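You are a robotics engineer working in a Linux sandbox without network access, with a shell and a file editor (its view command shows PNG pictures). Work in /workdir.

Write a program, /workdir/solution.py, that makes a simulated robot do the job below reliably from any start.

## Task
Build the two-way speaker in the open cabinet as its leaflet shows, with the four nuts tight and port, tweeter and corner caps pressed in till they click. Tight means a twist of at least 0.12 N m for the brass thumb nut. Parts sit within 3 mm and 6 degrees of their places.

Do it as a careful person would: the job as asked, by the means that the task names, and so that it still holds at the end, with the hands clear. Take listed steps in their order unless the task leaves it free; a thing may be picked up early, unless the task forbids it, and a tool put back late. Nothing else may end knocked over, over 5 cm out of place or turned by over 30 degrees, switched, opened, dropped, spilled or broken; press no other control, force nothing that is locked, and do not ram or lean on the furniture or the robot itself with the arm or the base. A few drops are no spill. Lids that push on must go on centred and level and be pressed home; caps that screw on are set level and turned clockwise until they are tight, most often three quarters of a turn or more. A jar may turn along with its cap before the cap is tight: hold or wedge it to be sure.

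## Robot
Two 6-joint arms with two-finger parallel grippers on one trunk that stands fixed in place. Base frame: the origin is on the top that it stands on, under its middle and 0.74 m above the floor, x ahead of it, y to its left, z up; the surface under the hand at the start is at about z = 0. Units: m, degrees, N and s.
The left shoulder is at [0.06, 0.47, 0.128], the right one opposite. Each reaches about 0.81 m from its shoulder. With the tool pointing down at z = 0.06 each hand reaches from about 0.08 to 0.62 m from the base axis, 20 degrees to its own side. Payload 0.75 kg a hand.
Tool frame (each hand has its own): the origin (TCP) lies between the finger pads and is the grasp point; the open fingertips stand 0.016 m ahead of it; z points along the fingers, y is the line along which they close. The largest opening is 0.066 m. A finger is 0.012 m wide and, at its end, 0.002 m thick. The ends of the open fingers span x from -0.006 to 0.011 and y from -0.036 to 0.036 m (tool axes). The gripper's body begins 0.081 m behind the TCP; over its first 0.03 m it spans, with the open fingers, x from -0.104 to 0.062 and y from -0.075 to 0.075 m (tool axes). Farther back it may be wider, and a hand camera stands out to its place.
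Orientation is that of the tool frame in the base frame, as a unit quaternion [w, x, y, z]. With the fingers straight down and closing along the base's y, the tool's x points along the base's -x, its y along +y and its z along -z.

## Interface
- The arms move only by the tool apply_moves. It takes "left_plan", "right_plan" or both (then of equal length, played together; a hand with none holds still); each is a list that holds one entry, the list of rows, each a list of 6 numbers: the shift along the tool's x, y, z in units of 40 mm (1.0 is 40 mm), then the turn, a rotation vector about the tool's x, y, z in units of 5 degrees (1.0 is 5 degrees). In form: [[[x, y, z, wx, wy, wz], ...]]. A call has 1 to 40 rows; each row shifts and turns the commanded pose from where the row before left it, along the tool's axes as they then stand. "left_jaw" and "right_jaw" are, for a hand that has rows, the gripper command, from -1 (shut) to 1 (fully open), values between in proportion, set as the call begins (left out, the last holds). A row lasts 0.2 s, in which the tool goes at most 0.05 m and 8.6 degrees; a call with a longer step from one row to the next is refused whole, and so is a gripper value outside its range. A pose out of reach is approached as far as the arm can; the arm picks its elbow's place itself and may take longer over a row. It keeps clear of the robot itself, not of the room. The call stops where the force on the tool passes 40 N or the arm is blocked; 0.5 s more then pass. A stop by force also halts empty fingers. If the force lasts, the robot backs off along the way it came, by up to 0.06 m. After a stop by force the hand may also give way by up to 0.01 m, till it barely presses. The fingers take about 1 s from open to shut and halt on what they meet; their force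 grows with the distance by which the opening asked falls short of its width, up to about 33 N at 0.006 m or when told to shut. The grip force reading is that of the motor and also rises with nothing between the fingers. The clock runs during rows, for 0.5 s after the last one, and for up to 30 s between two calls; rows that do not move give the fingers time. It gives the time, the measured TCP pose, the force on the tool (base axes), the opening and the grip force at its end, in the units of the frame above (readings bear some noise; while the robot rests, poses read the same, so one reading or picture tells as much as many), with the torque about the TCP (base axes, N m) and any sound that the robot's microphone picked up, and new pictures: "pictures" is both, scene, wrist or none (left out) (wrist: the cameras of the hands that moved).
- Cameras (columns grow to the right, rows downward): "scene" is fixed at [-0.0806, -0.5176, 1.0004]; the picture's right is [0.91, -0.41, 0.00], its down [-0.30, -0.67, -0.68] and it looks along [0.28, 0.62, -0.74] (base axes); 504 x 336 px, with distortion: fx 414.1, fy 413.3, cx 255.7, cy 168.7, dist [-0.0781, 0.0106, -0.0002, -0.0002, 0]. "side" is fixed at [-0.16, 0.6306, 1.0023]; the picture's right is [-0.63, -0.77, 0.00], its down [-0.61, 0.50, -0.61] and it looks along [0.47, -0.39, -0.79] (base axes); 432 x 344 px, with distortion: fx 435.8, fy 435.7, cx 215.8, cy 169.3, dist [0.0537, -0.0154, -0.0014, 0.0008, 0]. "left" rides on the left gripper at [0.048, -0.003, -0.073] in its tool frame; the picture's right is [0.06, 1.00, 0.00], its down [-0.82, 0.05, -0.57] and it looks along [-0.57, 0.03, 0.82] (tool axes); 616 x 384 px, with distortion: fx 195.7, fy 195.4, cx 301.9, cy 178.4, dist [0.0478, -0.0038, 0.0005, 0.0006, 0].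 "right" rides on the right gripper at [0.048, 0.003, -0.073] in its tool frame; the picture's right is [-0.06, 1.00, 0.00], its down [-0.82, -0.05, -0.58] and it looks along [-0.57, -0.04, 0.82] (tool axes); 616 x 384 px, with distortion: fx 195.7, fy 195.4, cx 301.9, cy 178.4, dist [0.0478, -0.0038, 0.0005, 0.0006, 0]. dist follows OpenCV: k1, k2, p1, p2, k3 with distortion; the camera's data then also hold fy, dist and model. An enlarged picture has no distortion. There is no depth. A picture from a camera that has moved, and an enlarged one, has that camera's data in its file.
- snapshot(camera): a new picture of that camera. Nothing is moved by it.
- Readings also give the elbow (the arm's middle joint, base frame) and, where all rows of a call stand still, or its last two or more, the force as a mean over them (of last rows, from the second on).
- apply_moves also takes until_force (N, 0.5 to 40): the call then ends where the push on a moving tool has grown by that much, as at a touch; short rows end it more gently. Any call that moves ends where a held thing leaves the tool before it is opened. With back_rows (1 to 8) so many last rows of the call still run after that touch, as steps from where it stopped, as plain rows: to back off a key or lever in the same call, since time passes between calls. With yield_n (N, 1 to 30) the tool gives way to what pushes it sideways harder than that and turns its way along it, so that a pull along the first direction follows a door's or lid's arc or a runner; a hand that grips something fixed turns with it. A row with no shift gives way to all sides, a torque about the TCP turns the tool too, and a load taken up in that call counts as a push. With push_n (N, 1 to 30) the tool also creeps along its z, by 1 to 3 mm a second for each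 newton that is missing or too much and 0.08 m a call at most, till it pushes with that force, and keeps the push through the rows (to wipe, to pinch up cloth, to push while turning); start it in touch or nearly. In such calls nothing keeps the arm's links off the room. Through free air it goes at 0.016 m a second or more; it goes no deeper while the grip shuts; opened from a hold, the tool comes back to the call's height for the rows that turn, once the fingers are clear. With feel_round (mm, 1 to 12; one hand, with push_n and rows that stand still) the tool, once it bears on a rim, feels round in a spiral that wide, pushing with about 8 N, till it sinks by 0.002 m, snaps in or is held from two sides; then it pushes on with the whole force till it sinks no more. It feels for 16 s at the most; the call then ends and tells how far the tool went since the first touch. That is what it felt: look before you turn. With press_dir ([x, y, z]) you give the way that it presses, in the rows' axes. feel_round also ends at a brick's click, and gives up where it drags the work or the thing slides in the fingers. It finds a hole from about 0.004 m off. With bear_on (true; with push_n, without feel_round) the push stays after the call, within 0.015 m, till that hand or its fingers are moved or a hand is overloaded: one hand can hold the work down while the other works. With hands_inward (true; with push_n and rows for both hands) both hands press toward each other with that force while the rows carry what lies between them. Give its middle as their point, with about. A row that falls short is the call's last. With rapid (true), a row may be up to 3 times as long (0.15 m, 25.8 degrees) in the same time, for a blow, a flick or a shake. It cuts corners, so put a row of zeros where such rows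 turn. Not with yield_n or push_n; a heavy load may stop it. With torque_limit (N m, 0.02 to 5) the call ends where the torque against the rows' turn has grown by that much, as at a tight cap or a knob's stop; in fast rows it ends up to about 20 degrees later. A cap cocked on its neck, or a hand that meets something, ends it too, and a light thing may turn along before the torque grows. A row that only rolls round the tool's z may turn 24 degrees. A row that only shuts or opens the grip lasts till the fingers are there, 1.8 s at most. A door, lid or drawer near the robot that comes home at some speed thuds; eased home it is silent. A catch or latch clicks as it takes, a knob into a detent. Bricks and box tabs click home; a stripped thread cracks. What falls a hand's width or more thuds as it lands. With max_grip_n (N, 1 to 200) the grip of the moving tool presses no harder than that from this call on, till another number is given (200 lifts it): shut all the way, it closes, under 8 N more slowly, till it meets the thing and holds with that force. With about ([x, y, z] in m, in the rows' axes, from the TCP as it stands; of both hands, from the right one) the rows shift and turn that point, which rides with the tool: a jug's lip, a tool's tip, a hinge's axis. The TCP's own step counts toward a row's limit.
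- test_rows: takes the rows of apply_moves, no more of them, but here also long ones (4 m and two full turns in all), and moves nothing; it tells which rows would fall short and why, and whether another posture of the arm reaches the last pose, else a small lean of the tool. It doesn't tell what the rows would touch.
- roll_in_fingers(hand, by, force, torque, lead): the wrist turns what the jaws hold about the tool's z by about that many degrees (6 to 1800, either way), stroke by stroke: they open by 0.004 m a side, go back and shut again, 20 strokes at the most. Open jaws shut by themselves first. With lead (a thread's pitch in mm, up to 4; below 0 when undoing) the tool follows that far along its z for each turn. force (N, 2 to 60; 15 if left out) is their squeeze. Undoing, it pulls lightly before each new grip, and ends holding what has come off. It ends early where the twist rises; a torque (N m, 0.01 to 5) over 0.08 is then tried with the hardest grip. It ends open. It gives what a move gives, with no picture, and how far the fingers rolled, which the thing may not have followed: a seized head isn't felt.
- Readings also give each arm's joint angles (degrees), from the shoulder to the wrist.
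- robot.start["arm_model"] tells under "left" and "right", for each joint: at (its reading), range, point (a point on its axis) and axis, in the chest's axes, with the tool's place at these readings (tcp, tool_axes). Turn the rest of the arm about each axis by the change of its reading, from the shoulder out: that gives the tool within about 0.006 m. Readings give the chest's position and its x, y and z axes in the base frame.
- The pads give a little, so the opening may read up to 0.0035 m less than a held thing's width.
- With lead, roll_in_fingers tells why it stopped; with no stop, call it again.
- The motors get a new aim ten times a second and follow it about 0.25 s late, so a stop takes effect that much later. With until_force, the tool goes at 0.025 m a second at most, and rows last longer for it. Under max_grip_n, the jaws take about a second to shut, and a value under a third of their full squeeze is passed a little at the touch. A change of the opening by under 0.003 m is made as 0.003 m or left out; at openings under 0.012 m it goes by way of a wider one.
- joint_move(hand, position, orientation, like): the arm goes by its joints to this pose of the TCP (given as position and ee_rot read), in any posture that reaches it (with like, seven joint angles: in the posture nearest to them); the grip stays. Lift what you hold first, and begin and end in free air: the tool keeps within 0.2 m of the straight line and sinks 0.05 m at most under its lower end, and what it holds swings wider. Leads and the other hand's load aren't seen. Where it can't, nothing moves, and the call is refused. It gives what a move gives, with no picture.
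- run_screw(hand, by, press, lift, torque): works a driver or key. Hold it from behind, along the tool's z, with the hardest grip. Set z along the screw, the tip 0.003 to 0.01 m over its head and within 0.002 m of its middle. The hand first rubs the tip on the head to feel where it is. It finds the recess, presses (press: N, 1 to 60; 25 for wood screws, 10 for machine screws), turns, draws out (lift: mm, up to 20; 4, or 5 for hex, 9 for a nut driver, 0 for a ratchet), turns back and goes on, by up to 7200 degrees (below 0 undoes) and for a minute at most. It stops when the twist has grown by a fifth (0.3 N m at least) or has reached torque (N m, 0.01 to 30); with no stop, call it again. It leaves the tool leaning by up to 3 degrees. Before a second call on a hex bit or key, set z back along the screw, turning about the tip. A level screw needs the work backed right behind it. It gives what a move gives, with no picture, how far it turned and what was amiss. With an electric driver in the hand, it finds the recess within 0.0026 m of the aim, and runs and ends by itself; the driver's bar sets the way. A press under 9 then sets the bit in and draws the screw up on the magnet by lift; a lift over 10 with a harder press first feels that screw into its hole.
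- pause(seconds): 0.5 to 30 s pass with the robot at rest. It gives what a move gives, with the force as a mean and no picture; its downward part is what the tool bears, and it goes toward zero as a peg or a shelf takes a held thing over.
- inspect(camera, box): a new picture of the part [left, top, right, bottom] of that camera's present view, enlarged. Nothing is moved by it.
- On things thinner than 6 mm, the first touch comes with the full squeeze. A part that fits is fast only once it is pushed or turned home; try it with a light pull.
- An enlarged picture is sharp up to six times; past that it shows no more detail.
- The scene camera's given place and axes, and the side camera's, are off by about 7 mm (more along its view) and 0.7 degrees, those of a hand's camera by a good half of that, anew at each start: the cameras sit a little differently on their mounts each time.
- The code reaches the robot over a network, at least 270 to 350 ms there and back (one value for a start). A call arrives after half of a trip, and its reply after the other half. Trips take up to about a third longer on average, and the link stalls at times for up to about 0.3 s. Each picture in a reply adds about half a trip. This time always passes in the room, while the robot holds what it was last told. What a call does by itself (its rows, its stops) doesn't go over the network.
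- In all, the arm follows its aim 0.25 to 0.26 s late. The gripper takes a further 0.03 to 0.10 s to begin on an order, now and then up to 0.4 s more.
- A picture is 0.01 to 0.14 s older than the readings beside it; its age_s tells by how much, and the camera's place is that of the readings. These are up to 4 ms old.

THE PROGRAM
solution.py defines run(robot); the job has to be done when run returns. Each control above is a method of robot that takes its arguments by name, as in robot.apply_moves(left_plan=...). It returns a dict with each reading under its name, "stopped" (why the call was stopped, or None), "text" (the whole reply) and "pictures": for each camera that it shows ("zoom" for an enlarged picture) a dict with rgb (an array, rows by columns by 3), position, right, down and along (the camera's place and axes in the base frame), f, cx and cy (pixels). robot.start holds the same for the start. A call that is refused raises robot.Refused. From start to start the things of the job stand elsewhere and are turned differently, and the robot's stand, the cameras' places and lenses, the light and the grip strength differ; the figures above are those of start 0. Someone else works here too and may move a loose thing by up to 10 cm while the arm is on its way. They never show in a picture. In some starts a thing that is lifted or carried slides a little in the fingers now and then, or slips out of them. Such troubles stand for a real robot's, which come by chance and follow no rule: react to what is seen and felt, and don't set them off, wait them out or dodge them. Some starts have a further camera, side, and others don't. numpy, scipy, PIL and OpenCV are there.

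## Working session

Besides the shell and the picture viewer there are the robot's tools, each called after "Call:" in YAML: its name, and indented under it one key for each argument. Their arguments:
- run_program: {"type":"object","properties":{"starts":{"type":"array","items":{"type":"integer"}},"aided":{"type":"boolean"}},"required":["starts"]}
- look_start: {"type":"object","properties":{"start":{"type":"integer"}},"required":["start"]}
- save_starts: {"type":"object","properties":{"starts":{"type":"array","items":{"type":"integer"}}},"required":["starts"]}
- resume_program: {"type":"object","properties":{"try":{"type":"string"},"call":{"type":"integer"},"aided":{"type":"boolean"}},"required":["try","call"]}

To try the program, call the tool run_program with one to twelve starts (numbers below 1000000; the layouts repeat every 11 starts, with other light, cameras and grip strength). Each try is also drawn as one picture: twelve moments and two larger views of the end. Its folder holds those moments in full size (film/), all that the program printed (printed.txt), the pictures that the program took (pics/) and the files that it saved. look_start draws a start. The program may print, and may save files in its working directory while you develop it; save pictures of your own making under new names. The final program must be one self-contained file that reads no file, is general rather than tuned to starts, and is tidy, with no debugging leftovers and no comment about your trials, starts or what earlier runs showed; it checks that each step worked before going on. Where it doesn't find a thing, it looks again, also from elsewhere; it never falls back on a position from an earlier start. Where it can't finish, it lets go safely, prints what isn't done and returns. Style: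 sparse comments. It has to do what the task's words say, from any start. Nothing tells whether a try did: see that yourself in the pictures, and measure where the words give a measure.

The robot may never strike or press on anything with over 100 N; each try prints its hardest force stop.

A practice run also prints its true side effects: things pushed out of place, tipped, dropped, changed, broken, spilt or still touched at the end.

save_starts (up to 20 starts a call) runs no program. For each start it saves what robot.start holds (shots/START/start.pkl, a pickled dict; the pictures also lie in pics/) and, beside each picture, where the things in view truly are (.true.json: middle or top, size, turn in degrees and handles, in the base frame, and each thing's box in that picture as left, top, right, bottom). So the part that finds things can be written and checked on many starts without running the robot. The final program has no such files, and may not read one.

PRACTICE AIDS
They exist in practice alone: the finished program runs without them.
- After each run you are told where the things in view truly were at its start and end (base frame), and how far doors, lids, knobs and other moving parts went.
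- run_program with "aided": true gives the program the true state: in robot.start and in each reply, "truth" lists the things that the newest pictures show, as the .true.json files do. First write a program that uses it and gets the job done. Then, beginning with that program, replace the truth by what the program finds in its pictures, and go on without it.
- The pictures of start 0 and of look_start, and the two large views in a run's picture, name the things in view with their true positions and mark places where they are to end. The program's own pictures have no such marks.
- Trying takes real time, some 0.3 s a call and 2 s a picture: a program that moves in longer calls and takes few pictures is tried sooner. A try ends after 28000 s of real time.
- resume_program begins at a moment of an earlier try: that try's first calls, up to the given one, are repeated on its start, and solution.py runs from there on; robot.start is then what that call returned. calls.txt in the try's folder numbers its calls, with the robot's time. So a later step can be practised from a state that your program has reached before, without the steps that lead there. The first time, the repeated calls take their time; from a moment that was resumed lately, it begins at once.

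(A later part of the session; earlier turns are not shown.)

View /tmp/m.png

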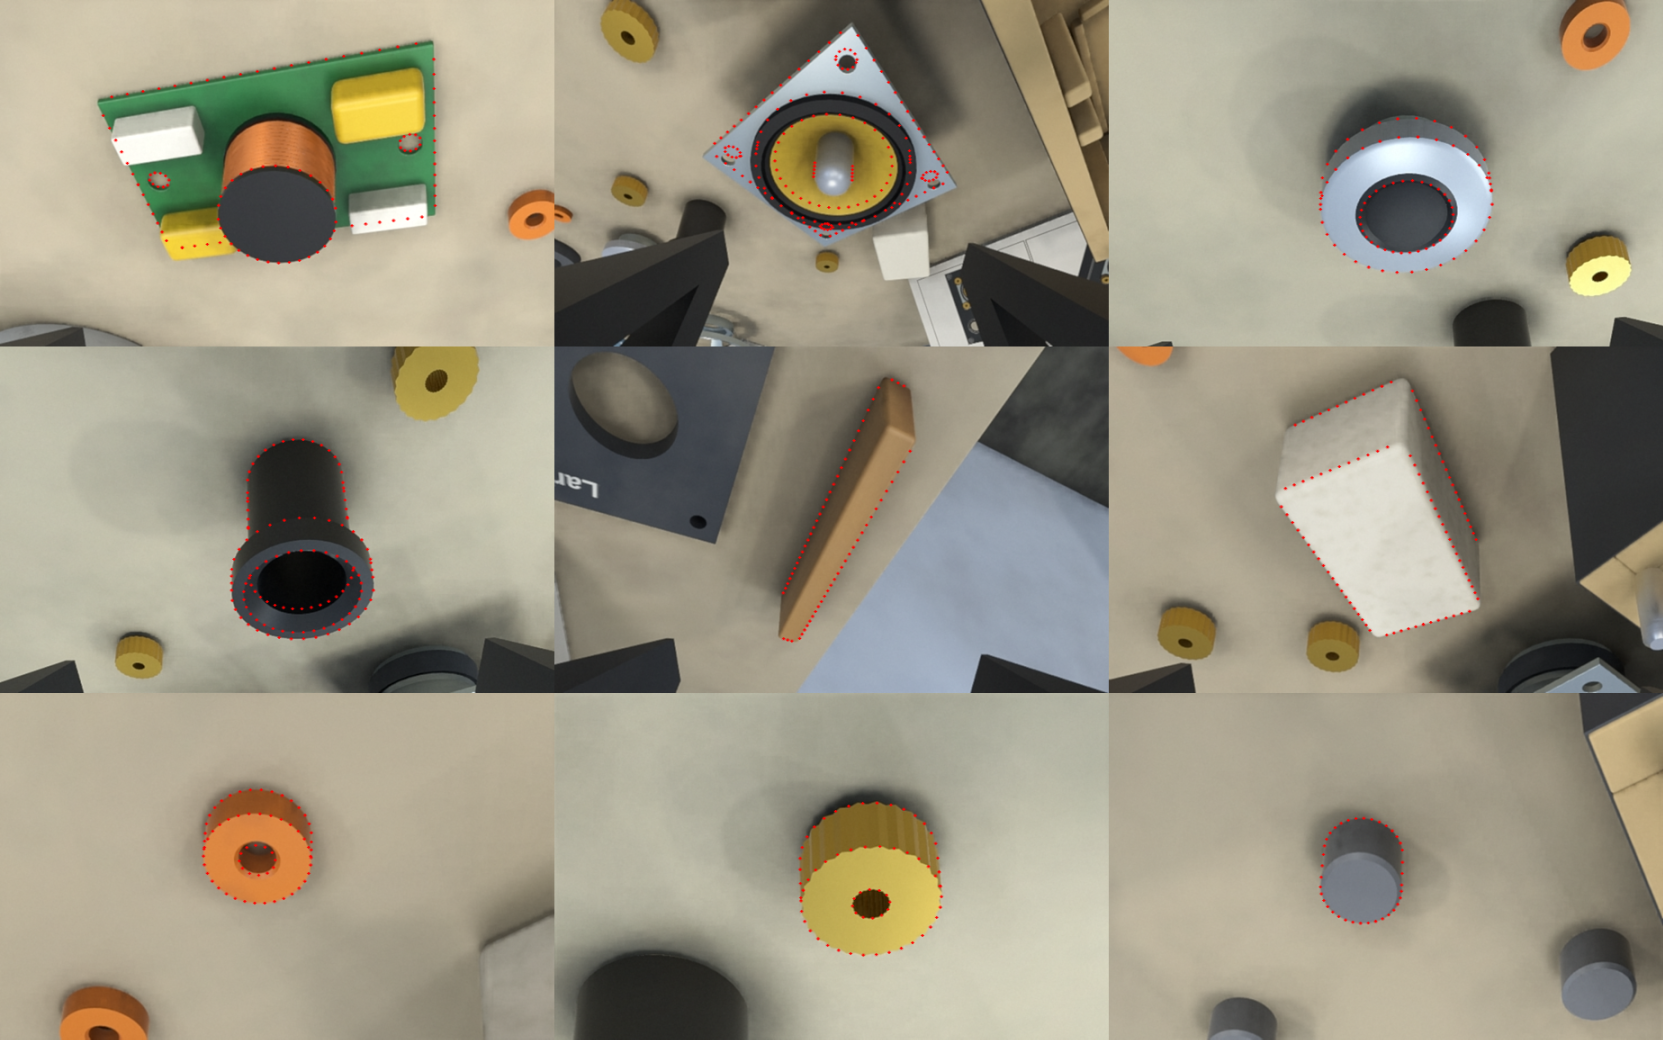

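```bash
cd /workdir && ls && cat src/p0_geo.py src/p1_arm.py
```

```text
dev
pics
runs
shots
solution.py
src
start0
"""Builds the two-way speaker. Lengths are in mm, angles in radians, poses are 4x4 matrices."""
import cv2
import numpy as np
from scipy.optimize import least_squares
from scipy.spatial.transform import Rotation

DEG = np.pi / 180
UP = np.array([0., 0., 1.])


class Trouble(Exception):
    """A step did not work."""


# ---------------------------------------------------------------- geometry

def rot(vector):
    return cv2.Rodrigues(np.array(vector, float))[0]


def rotvec(R):
    sine = np.array([R[2, 1] - R[1, 2], R[0, 2] - R[2, 0], R[1, 0] - R[0, 1]]) / 2
    if np.trace(R) < 0:
        return Rotation.from_matrix(R).as_rotvec()
    return unit(sine) * np.arctan2(norm(sine), (np.trace(R) - 1) / 2)


def turn(axis, angle):
    i, j = (axis + 1) % 3, (axis + 2) % 3
    R = np.eye(3)
    R[i, i] = R[j, j] = np.cos(angle)
    R[j, i] = np.sin(angle)
    R[i, j] = -R[j, i]
    return R


def pose(p=(0, 0, 0), R=None):
    T = np.eye(4)
    T[:3, 3] = p
    if R is not None:
        T[:3, :3] = R
    return T


def flat(x, y, z=0., yaw=0.):
    return pose((x, y, z), turn(2, yaw))


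def inv(T):
    return pose(-T[:3, :3].T @ T[:3, 3], T[:3, :3].T)


def app(T, points):
    return np.asarray(points, float) @ T[:3, :3].T + T[:3, 3]


def shifted(T, by):
    return pose(T[:3, 3] + by, T[:3, :3])


def nudged(T, step):
    """T moved by a shift and a turn along its own axes."""
    return T @ pose(step[:3], rot(step[3:]))


def gap(A, B):
    """The step that nudges A into B."""
    D = inv(A) @ B
    return np.r_[D[:3, 3], rotvec(D[:3, :3])]


def norm(v):
    return np.linalg.norm(v, axis=-1)


def unit(v):
    return v / (norm(v)[..., None] + 1e-12)


def wrap(angle, period=2 * np.pi):
    return (angle + period / 2) % period - period / 2


def yaw_of(T):
    return np.arctan2(T[1, 0] - T[0, 1], T[0, 0] + T[1, 1])


def tilt_of(T):
    return np.arccos(np.clip(T[2, 2], -1, 1))


def downward(yaw, pitch=0.):
    """Fingers down; the camera sits on the side opposite to yaw, and pitch swings the tips toward it."""
    return turn(2, yaw) @ np.diag([-1., 1., -1.]) @ turn(1, pitch)


# ---------------------------------------------------------------- arm

UPPER_ARM = np.array([59.55, 0., 300.])
FOREARM, HAND = 300., 200.
JOINT_RANGE = np.array([[-172, -100, 14, -100, 12, -172], [172, 67, 172, 100, 123, 172]]) * DEG
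STIFFNESS = np.array([43., 265., 227., 10., 37., 10.]) * 1000
FULL_OPENING = 66.
TIP = 16.


def camera_pose(picture):
    U, _, V = np.linalg.svd(np.array([picture["right"], picture["down"], picture["along"]]).T)
    return pose(np.array(picture["position"]) * 1000, U @ V)


class Arm:
    """One arm. Poses are true ones: the readings corrected by the calibrated base and joint offsets."""

    def __init__(self, robot, side):
        self.robot, self.side = robot, side
        self.sign = 1 if side == "left" else -1
        self.shoulder = np.array([60., 470. * self.sign, 128.])
        self.base, self.offset = np.eye(4), np.zeros(6)
        self.mount_samples = []
        self.sounds = ""
        self.read(robot.start)
        self.mount = self.stated_mount.copy()
        self.command = self.q.copy()
        self.held = None

    def chain(self, q):
        """Tool pose and Jacobian."""
        m = self.sign
        R1 = turn(2, -m * q[0])
        R2 = R1 @ turn(1, q[1])
        R3 = R2 @ turn(1, q[2])
        R4 = R3 @ turn(2, -m * q[3])
        R5 = R4 @ turn(1, q[4])
        elbow = self.shoulder + R2 @ UPPER_ARM
        wrist = elbow + FOREARM * R3[:, 2]
        tcp = wrist + HAND * R5[:, 2]
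        axes = np.array([-m * UP, R1[:, 1], R1[:, 1], -m * R3[:, 2], R4[:, 1], -m * R5[:, 2]])
        levers = tcp - np.array([self.shoulder, self.shoulder, elbow, wrist, wrist, wrist])
        return pose(tcp, R5 @ turn(2, -m * q[5])), np.r_[np.cross(axes, levers).T, axes.T]

    def angles(self, T):
        w = T[:3, 3] - HAND * T[:3, 2] - self.shoulder
        upper, crook = norm(UPPER_ARM), np.arctan2(UPPER_ARM[0], UPPER_ARM[2])
        bend = np.arccos(np.clip((w @ w - upper ** 2 - FOREARM ** 2) / (2 * upper * FOREARM), -1, 1))
        swing = np.arctan2(w[1], w[0])
        lift = np.arctan2(norm(w[:2]), w[2]) - np.arctan2(FOREARM * np.sin(bend), upper + FOREARM * np.cos(bend))
        M = (turn(2, swing) @ turn(1, lift + bend)).T @ T[:3, :3]
        return np.array([-self.sign * swing, lift - crook, bend + crook, -self.sign * np.arctan2(M[1, 2], M[0, 2]),
                         np.arccos(np.clip(M[2, 2], -1, 1)), -self.sign * np.arctan2(M[2, 1], -M[2, 0])])

    def joints(self, T):
        return self.angles(inv(self.base) @ T) - self.offset

    def place(self, q):
        return self.base @ self.chain(q + self.offset)[0]

    def reaches(self, T, spare=0.):
        q = self.joints(T)
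        stretched = min(q[2], q[2] + self.offset[2]) < 22 * DEG + spare
        return not stretched and bool(((q > JOINT_RANGE[0] + spare) & (q < JOINT_RANGE[1] - spare)).all())

    def bearing(self, point):
        return np.arctan2(point[1] - self.shoulder[1], point[0] - self.shoulder[0])

    @property
    def tool(self):
        return self.place(self.q)

    def read(self, reply):
        q = np.array(reply[self.side + "_joint angles"])[[0, 1, 3, 4, 5, 6]] * DEG
        w, x, y, z = reply[self.side + "_ee_rot"]
        seen = pose(np.array(reply[self.side + "_position"]) * 1000, Rotation.from_quat([x, y, z, w]).as_matrix())
        T, J = self.chain(q)
        miss = np.r_[seen[:3, 3] - T[:3, 3], rotvec(seen[:3, :3] @ T[:3, :3].T)]
        weight = 1 / np.array([.12] * 3 + [.06 * DEG] * 3)
        self.q = q + np.linalg.lstsq(np.r_[J * weight[:, None], np.eye(6) / (.045 * DEG)],
                                     np.r_[miss * weight, np.zeros(6)], rcond=None)[0]
        self.opening = reply[self.side + "_opening"] * 1000
        self.reply = reply
        if self.side in reply["pictures"]:
            self.mount_samples.append(inv(self.chain(self.q)[0]) @ camera_pose(reply["pictures"][self.side]))
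            first = self.mount_samples[0]
            self.stated_mount = nudged(first, np.mean([gap(first, M) for M in self.mount_samples], 0))

    def play(self, q):
        """Friction makes each joint trail its command: the middle and half the width of that lag."""
        far = (norm(self.chain(q)[0][:2, 3] - self.shoulder[:2]) - 350) / 100
        return (np.array([0, -.545 - .41 * far, .07 + .175 * far, 0, -.1 * far, 0]) * DEG,
                np.array([.14, .85 + .18 * far, .39, .16, .22, .17]) * DEG)

    def resync(self):
        self.command = self.q + self.play(self.q)[0]

    def send(self, commands, opening=None, **options):
        """Plays joint commands, one row each. Returns why the robot stopped, if it did."""
        rows, before = [], self.chain(self.command)[0]
        for previous, command in zip([self.command] + commands, commands):
            step = gap(before, self.chain(command)[0])
            parts = int(max(norm(step[:3]) / 46, norm(step[3:]) / (8 * DEG))) + 1
            for k in range(1, parts + 1):
                after = self.chain(previous + (command - previous) * k / parts)[0]
                step = gap(before, after)
                rows.append(np.round(np.r_[step[:3] / 40, step[3:] / (5 * DEG)], 6).tolist())
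                before = after
        if opening is not None:
            options[self.side + "_jaw"] = float(np.clip(2 * opening / FULL_OPENING - 1, -1, 1))
        self.command = commands[-1]
        for k in range(0, len(rows), 40):
            self.read(self.robot.apply_moves(**{self.side + "_plan": [rows[k:k + 40]]}, **options))
            if self.reply["stopped"]:
                self.resync()
                return self.reply["stopped"]
        return None

    def drive(self, path, rest=0, free=True, **options):
        """Follows joint positions, taking up the play wherever a joint turns back."""
        start, at, command = self.q.copy(), self.q.copy(), self.command.copy()
        way, commands = np.zeros(6), []
        for q in path:
            moves = abs(q - at) > .04 * DEG
            way[moves] = np.sign(q - at)[moves]
            at[moves] = q[moves]
            middle, half = self.play(q)
            command = np.where(way != 0, at + middle + way * half, command)
            commands.append(command)
        stopped = self.send(commands + [command] * rest, **options)
        if free and not stopped:
            middle, half = self.play(self.q)
            lag = np.clip(self.command - self.q, middle - half, middle + half)
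            moved = (way != 0) & (abs(self.q - start) > .12 * DEG)
            self.command = self.q + np.where(moved, middle + way * half, lag)
        return stopped

    def along(self, poses, **options):
        return self.drive([self.joints(T) for T in poses], **options)

    def line(self, goal, pace=15., **options):
        return self.along(between(self.tool, goal, pace), **options)

    def settle(self, goal, point=(0, 0, TIP), within=.6, drop=5., tries=4):
        """Brings a point that rides with the tool to its place. Returns the sideways miss.

        The joints follow best while they keep their direction, so every trim is part of a slow descent."""
        for attempt in range(tries):
            for height, pace in ((drop, 5.), (drop * .45, .9), (0, .8)):
                if self.line(shifted(goal, height * UP), pace, rest=1):
                    return np.inf
            miss = app(goal, point) - app(self.tool, point)
            if norm(miss[:2]) < within * (1 + .2 * attempt):
                break
            drop = min(drop, 4.)
        return norm(miss[:2])

    def press(self, force, rows=6, rest=2):
        """Bears straight down with about that many newtons more than now."""
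        J = self.chain(self.q + self.offset)[1]
        extra = J[:3].T @ (-force * UP) / STIFFNESS
        return self.send([self.command + extra * min(k / rows, 1) for k in range(1, rows + rest + 1)])

    def jaws(self, opening, **options):
        return self.send([self.command], opening=opening, **options)


def between(A, B, pace):
    """Poses on the straight way from A to B, at most pace mm apart."""
    spin = rotvec(A[:3, :3].T @ B[:3, :3])
    count = int(max(norm(B[:3, 3] - A[:3, 3]) / pace, norm(spin) / (min(pace / 3, 6) * DEG))) + 1
    return [pose(A[:3, 3] + (B[:3, 3] - A[:3, 3]) * k / count, A[:3, :3] @ rot(spin * k / count))
            for k in range(1, count + 1)]
```

```bash
cd /workdir && cat src/p2_view.py src/p3_parts.py
```

```text
# ---------------------------------------------------------------- pictures and edge fitting

class View:
    """A picture and where it was taken from."""

    def __init__(self, picture, arm=None):
        self.image = picture["rgb"]
        self.size = np.array(self.image.shape[1::-1])
        self.f = np.array([picture["f"], picture.get("fy", picture["f"])])
        self.centre = np.array([picture["cx"], picture["cy"]], float)
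        self.k = np.array(picture.get("dist", np.zeros(5)), float)
        self.stated = camera_pose(picture)
        self.arm, self.blurs, self.screens = arm, {}, []
        if arm:
            self.opening = arm.opening

    @property
    def q(self):
        return self.arm.angles(self.stated @ inv(self.arm.stated_mount))

    @property
    def tool(self):
        return self.arm.place(self.q)

    @property
    def eye(self):
        return self.tool @ self.arm.mount if self.arm else self.stated

    def blurred(self, sigma):
        sigma = 2 ** max(round(np.log2(sigma / .8)), 0) * .8
        if sigma not in self.blurs:
            self.blurs[sigma] = cv2.GaussianBlur(self.image.astype(np.float32), (0, 0), sigma)
        return self.blurs[sigma]

    def sample(self, pixels, sigma):
        grid = pixels.astype(np.float32).reshape(-1, pixels.shape[-2], 2)
        colours = cv2.remap(self.blurred(sigma), grid, None, cv2.INTER_LINEAR, borderMode=cv2.BORDER_REPLICATE)
        return colours.reshape(pixels.shape[:-1] + (3,))

    def project(self, X):
        z = np.maximum(X[..., 2], 1.)
        x, y = X[..., 0] / z, X[..., 1] / z
        if self.k.any():
            k, r = self.k, np.minimum(x * x + y * y, 6)
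            gain = 1 + k[0] * r + k[1] * r * r
            x, y = (x * gain + 2 * k[2] * x * y + k[3] * (r + 2 * x * x),
                    y * gain + k[2] * (r + 2 * y * y) + 2 * k[3] * x * y)
        return np.stack([x, y], -1) * self.f + self.centre

    def shows(self, X, past_fingers=True):
        """Which points, given in the camera's frame, are in the picture and behind neither fingers nor screens."""
        pixels = self.project(X)
        seen = (X[..., 2] > 20) & (pixels > 2).all(-1) & (pixels < self.size - 3).all(-1)
        outlines = list(self.screens)
        if self.arm and past_fingers:
            outlines += [finger_outline(self.opening, side) for side in (-1, 1)]
        slope = X[..., :2] / np.maximum(X[..., 2:], 1.)
        for outline in outlines:
            corners = app(inv(self.arm.mount), outline)
            hull = cv2.convexHull((corners[:, :2] / corners[:, 2:]).astype(np.float32))[:, 0]
            sides = unit(np.roll(hull, -1, 0) - hull)
            normals = np.c_[sides[:, 1], -sides[:, 0]]
            seen &= (slope @ normals.T - (hull * normals).sum(1)).max(-1) > .012
        return seen


def finger_outline(opening, side):
    points = np.array([[8.2, 0, 16], [8.2, 1.6, 16], [-1.8, 0, 16], [-30, 6, -58], [15.6, 18, -21],
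                       [15.6, 250, -21], [-30, 250, -58], [15, 6, -58]])
    return (points + [0, opening / 2, 0]) * [1, side, 1]


def image_frame(view, T, edges):
    """Pixels of edge points, the normals that point to their inner side, and the tangents."""
    X = app(T, edges[:, :3])
    pixels = view.project(X)
    tangents = unit(view.project(X + .1 * edges[:, 3:6] @ T[:3, :3].T) - pixels)
    normals = np.c_[-tangents[:, 1], tangents[:, 0]]
    inward = view.project(X + .1 * edges[:, 6:9] @ T[:3, :3].T) - pixels
    return pixels, normals * np.where((normals * inward).sum(1) < 0, -1, 1)[:, None], tangents


def contrast(change, edges):
    """Colour change across edges: along each edge's own colour direction, or in any direction if it has none."""
    wanted = edges[:, None, 9:12]
    return np.where(wanted.any(-1), (change * wanted).sum(-1), norm(change) / 1.7)


def visible_edges(view, T, model):
    edges = model(inv(T)[:3, 3])
    return edges[view.shows(app(T, edges[:, :3]), getattr(model, "past_fingers", True))]


def find_edges(view, T, edges, reach):
    """The best edge within reach pixels of each point, and whether there is one."""
    pixels, normals, tangents = image_frame(view, T, edges)
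    step = max(1., reach / 8)
    count = int(np.ceil(reach / step)) + 2
    offsets = np.arange(-count, count + 1) * step
    scan = pixels[:, None] + offsets[:, None] * normals[:, None]
    profile = sum(view.sample(scan + k * step * tangents[:, None], .8 * step) for k in (-1.5, 0, 1.5)) / 3
    strength = contrast(profile[:, 2:] - profile[:, :-2], edges)
    middle = strength[:, 1:-1]
    peaks = (middle >= strength[:, 2:]) & (middle >= strength[:, :-2]) & (middle > 2.5)
    merit = np.sqrt(np.clip(middle, 0, 40)) * peaks * np.exp(-.8 * (offsets[2:-2] / reach) ** 2)
    rows, best = np.arange(len(edges)), merit.argmax(1) + 1
    a, b, c = strength[rows, best - 1], strength[rows, best], strength[rows, best + 1]
    found = offsets[best + 1] + step * np.clip(.5 * (a - c) / np.minimum(a - 2 * b + c, -1e-6), -1, 1)
    return pixels + found[:, None] * normals, normals, merit.max(1) > 0


class Fit:
    """A pose, the share of the model's edges that were found there, and how firmly they fix it."""

    def __init__(self, T, share=0., count=0, information=None):
        self.T, self.share, self.count, self.information = T, share, count, information


def fit(views, model, guess, spread, reach=3., frames=None, start=None):
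    """Lays a model's edges onto the pictures. spread is how far the pose may stray from the guess, per axis."""
    frames = frames or [inv(view.eye) for view in views]
    T, prior = guess if start is None else start, np.diag(1 / np.asarray(spread, float) ** 2)
    for width in (reach, reach / 2, reach / 4, 0, 0):
        matches, total = [], 0
        for view, frame in zip(views, frames):
            edges = visible_edges(view, frame @ T, model)
            if len(edges) < 4:
                continue
            scale = view.f[0] / np.median(app(frame @ T, edges[:, :3])[:, 2])
            span = max(width * scale, .45 * scale, 2.)
            found, normals, good = find_edges(view, frame @ T, edges, span)
            matches.append((view, frame, edges[good, :3], found[good], normals[good], span, max(.7, .25 * scale)))
            total += len(edges)
        if sum(len(match[2]) for match in matches) < 8:
            return Fit(T)
        for _ in range(3):
            information, pull, inliers = np.zeros((6, 6)), np.zeros(6), 0
            for view, frame, points, found, normals, span, slack in matches:
                C = frame @ T
                X = app(C, points)
                pixels = view.project(X)
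                miss = ((found - pixels) * normals).sum(1)
                slope = np.stack([((view.project(X + .1 * C[:3, k]) - pixels) * normals).sum(1) * 10
                                  for k in range(3)], 1)
                J = np.c_[slope, np.cross(points, slope)]
                weight = 1 / (1 + (miss / max(slack * .6, span / 5)) ** 2) / slack ** 2
                information += J.T @ (J * weight[:, None])
                pull += J.T @ (miss * weight)
                inliers += int((abs(miss) < slack).sum())
            T = nudged(T, np.linalg.solve(information + prior, pull - prior @ gap(guess, T)))
    return Fit(T, inliers / total, inliers, information)


def hunt(view, model, guess, spread, frame=None, keep=3, draws=700):
    """A random search for poses whose edges show in the picture. Returns the few best ones."""
    frame = inv(view.eye) if frame is None else frame
    edges = visible_edges(view, frame @ guess, model)
    if len(edges) < 8:
        return [guess]
    edges = edges[::len(edges) // 110 + 1]
    scale = view.f[0] / np.median(app(frame @ guess, edges[:, :3])[:, 2])
    stray = max(max(spread[:2]), spread[5] * norm(edges[:, :2]).mean() * (spread[5] > 0))
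    random, steps, C = np.random.default_rng(0), np.zeros((1, 6)), frame @ guess
    for shrink in (1, .4, .2, .1):
        blur = float(np.clip(stray * shrink * scale / 5, 1, 2.5 * scale + 1))
        noise = random.normal(size=(draws * (2 if shrink == 1 else 1), 6)) * spread * shrink
        steps = np.r_[steps, steps[random.integers(len(steps), size=len(noise))] + noise]
        turns = (C[:3, :3] @ Rotation.from_rotvec(steps[:, 3:]).as_matrix()).astype(np.float32)
        X = (turns @ edges[:, :3].T).transpose(2, 0, 1) + app(C, steps[:, :3])
        pixels = view.project(X)
        tangents = unit(view.project(X + .1 * (turns @ edges[:, 3:6].T).transpose(2, 0, 1)) - pixels)
        inward = view.project(X + .1 * (turns @ edges[:, 6:9].T).transpose(2, 0, 1)) - pixels
        across = unit(inward - tangents * (inward * tangents).sum(-1, keepdims=True)) * 1.2 * blur
        change = view.sample(pixels + across, blur) - view.sample(pixels - across, blur)
        merit = np.tanh(contrast(change, edges) / 14).mean(0) - .01 * ((steps / spread) ** 2).sum(1) / 2
        steps = steps[np.argsort(-merit)[:20]]
    poses = []
    for T in (nudged(guess, step) for step in steps):
        if all(norm(app(T, edges[:, :3]) - app(other, edges[:, :3])).max() > 1.5 for other in poses):
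            poses.append(T)
    return poses[:keep]


def locate(views, model, guess, spread, reach=2., frames=None):
    spread = np.asarray(spread, float)
    starts = [guess] + hunt(views[0], model, guess, spread, frames and frames[0])
    return max((fit(views, model, guess, spread, reach, frames, T) for T in starts), key=lambda found: found.share)


# ---------------------------------------------------------------- the parts

# An edge is a row: point, tangent, inward direction, and the colour change on going inward (zero: any change).
ANY = np.zeros(3)
LIGHTER = np.array([.33, .34, .33])
YELLOWER = np.array([.9, .3, -1.2])
REDDER = np.array([1., -.3, -.8])
GREENER = np.array([-1., 1., -.3])

PINS = [(x, y) for y in (-100., 100.) for x in (-60., 60.)]
STUDS = [(x, y - 40) for y in (-38., 38.) for x in (-38., 38.)]
WOOFER_HOLE, TWEETER_HOLE, PORT_HOLE = (0., -40.), (-28., 62.), (32., 62.)


def segment(a, b, inward, tint, count):
    a, b = np.array(a, float), np.array(b, float)
    points = a + (np.arange(count)[:, None] + .5) / count * (b - a)
    return np.c_[points, np.tile(np.r_[unit(b - a), inward, tint], (count, 1))]


def rim(shape, z, tint, at=(0, 0), count=32, trim=0.):
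    """The edge of a level disc (shape is its radius) or rectangle (its half sides)."""
    if np.isscalar(shape):
        angles = np.arange(count) * 2 * np.pi / count
        out = np.c_[np.cos(angles), np.sin(angles), np.zeros(count)]
        edges = np.c_[shape * out, np.cross(UP, out), -out, np.tile(tint, (count, 1))]
    else:
        x, y = shape
        across = max(int(count * x / (x + y) / 2), 3)
        edges = np.vstack([segment((trim - x, s * y, 0), (x - trim, s * y, 0), (0, -s, 0), tint, across)
                           for s in (-1, 1)] +
                          [segment((s * x, trim - y, 0), (s * x, y - trim, 0), (-s, 0, 0), tint,
                                   max(count // 2 - across, 3)) for s in (-1, 1)])
    edges[:, :3] += (*at, z)
    return edges


def facing(edges, eye):
    """Whether the outer side of the upright wall at each edge is turned to the eye."""
    return ((eye - edges[:, :3]) * edges[:, 6:9]).sum(1) < 0


def flanks(radius, bottom, top, eye, tint, at=(0, 0), count=5):
    """The two sides of an upright cylinder's outline."""
    to_eye = eye[:2] - at
    if norm(to_eye) < radius + .35 * abs(eye[2] - top) * min(1, 3 / (top - bottom)):
        return np.zeros((0, 12))
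    angles = np.arctan2(to_eye[1], to_eye[0]) + np.array([-1, 1]) * np.arccos(radius / norm(to_eye))
    return np.vstack([segment((*(at + radius * out), bottom), (*(at + radius * out), top), (*-out, 0), tint, count)
                      for out in np.c_[np.cos(angles), np.sin(angles)]])


def solid(shape, bottom, top, eye, tint, at=(0, 0), count=32, trim=0., crease=False):
    """The outline of a disc or box, and if asked the crease between its top and its sides."""
    upper, lower = rim(shape, top, tint, at, count, trim), rim(shape, bottom, tint, at, count, trim)
    near = facing(upper, eye)
    upper[near, 9:12] = ANY
    edges = [upper if crease else upper[~near], lower[near]]
    if np.isscalar(shape) and top - bottom > 4:
        edges.append(flanks(shape, bottom, top, eye, tint, at, 3))
    return np.vstack(edges)


def covered(edges, eye, shape, z, at=(0, 0)):
    """Whether the sight line to each edge passes through a level disc or rectangle above it."""
    points = edges[:, :3]
    hit = points[:, :2] + (eye - points)[:, :2] * (z - points[:, 2:]) / (eye[2] - points[:, 2:]) - at
    inside = norm(hit) < shape if np.isscalar(shape) else (abs(hit) < shape).all(1)
    return inside & (points[:, 2] < z)


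def beside(edges, eye, shape, z, at=(0, 0)):
    return edges[~covered(edges, eye, shape, z, at)]


def bore(radius, bottom, top, eye, tint, at=(0, 0), count=32):
    """The outline of what is seen through a hole."""
    upper, lower = rim(radius, top, tint, at, count), rim(radius, bottom, tint, at, count)
    return np.vstack([upper[facing(upper, eye)], lower[covered(lower, eye, radius - .1, top, at)]])


def finger_edges(opening):
    def model(eye):
        edges = []
        for side in (-1, 1):
            half = opening / 2
            edges += [segment((8.23, side * (half + 1.53), 16), (15.4, side * (half + 17.5), -20), (-1, 0, 0),
                              -LIGHTER, 16),
                      segment((8.23, side * (half - .07), 16), (-1.8, side * (half - .07), 16), (0, side, 0),
                              -LIGHTER, 8),
                      segment((-1.8, side * (half - .07), 16), (-16.04, side * (half + 3.93), -24), (0, side, 0),
                              -LIGHTER, 16)]
        return np.vstack(edges)
    model.past_fingers = False
    return model


def cabinet_rim(eye):
    return np.vstack([rim((69.9, 109.8), 80, YELLOWER, count=80, trim=12), rim((61., 101.), 80, -LIGHTER, count=80, trim=12)])


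def cabinet_edges(eye):
    inner = []
    for side in (-1, 1):
        inner += [rim(6.2, 12, -YELLOWER, (side * 39, -48), 12),
                  rim((21.1, 33.1), 14.6, -LIGHTER, (side * 26, 60), 20, 3),
                  rim((24.2, 36.2), 14.6, LIGHTER, (side * 26, 60), 20, 5)]
    inner = np.vstack(inner)
    return np.vstack([cabinet_rim(eye), inner[covered(inner, eye, (60, 100), 80)]])


class Kind:
    def __init__(self, name, shape, height, edges=None):
        self.name, self.shape, self.height, self.edges = name, shape, height, edges


CABINET = Kind("cabinet", (70, 110), 97, cabinet_edges)


class Thing:
    def __init__(self, kind, T):
        self.kind, self.T = kind, T

    def corners(self, T=None):
        """Points round its foot and its top."""
        shape = self.kind.shape
        ring = rim(shape, 0, ANY, count=8)[:, :2] * 1.08 if np.isscalar(shape) else \
            np.array([(x, y) for x in (-1, 0, 1) for y in (-1, 0, 1) if x or y]) * shape
        return app(self.T if T is None else T, [(x, y, z) for z in (0, self.kind.height) for x, y in ring])

    def distance(self, points):
        local, shape = app(inv(self.T), points), self.kind.shape
        if np.isscalar(shape):
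            aside = norm(local[..., :2]) - shape
        else:
            beyond = abs(local[..., :2]) - shape
            aside = norm(np.maximum(beyond, 0)) + np.minimum(beyond.max(-1), 0)
        above = np.maximum(local[..., 2] - self.kind.height, -local[..., 2])
        return np.hypot(np.maximum(aside, 0), np.maximum(above, 0)) + np.minimum(np.maximum(aside, above), 0)
```

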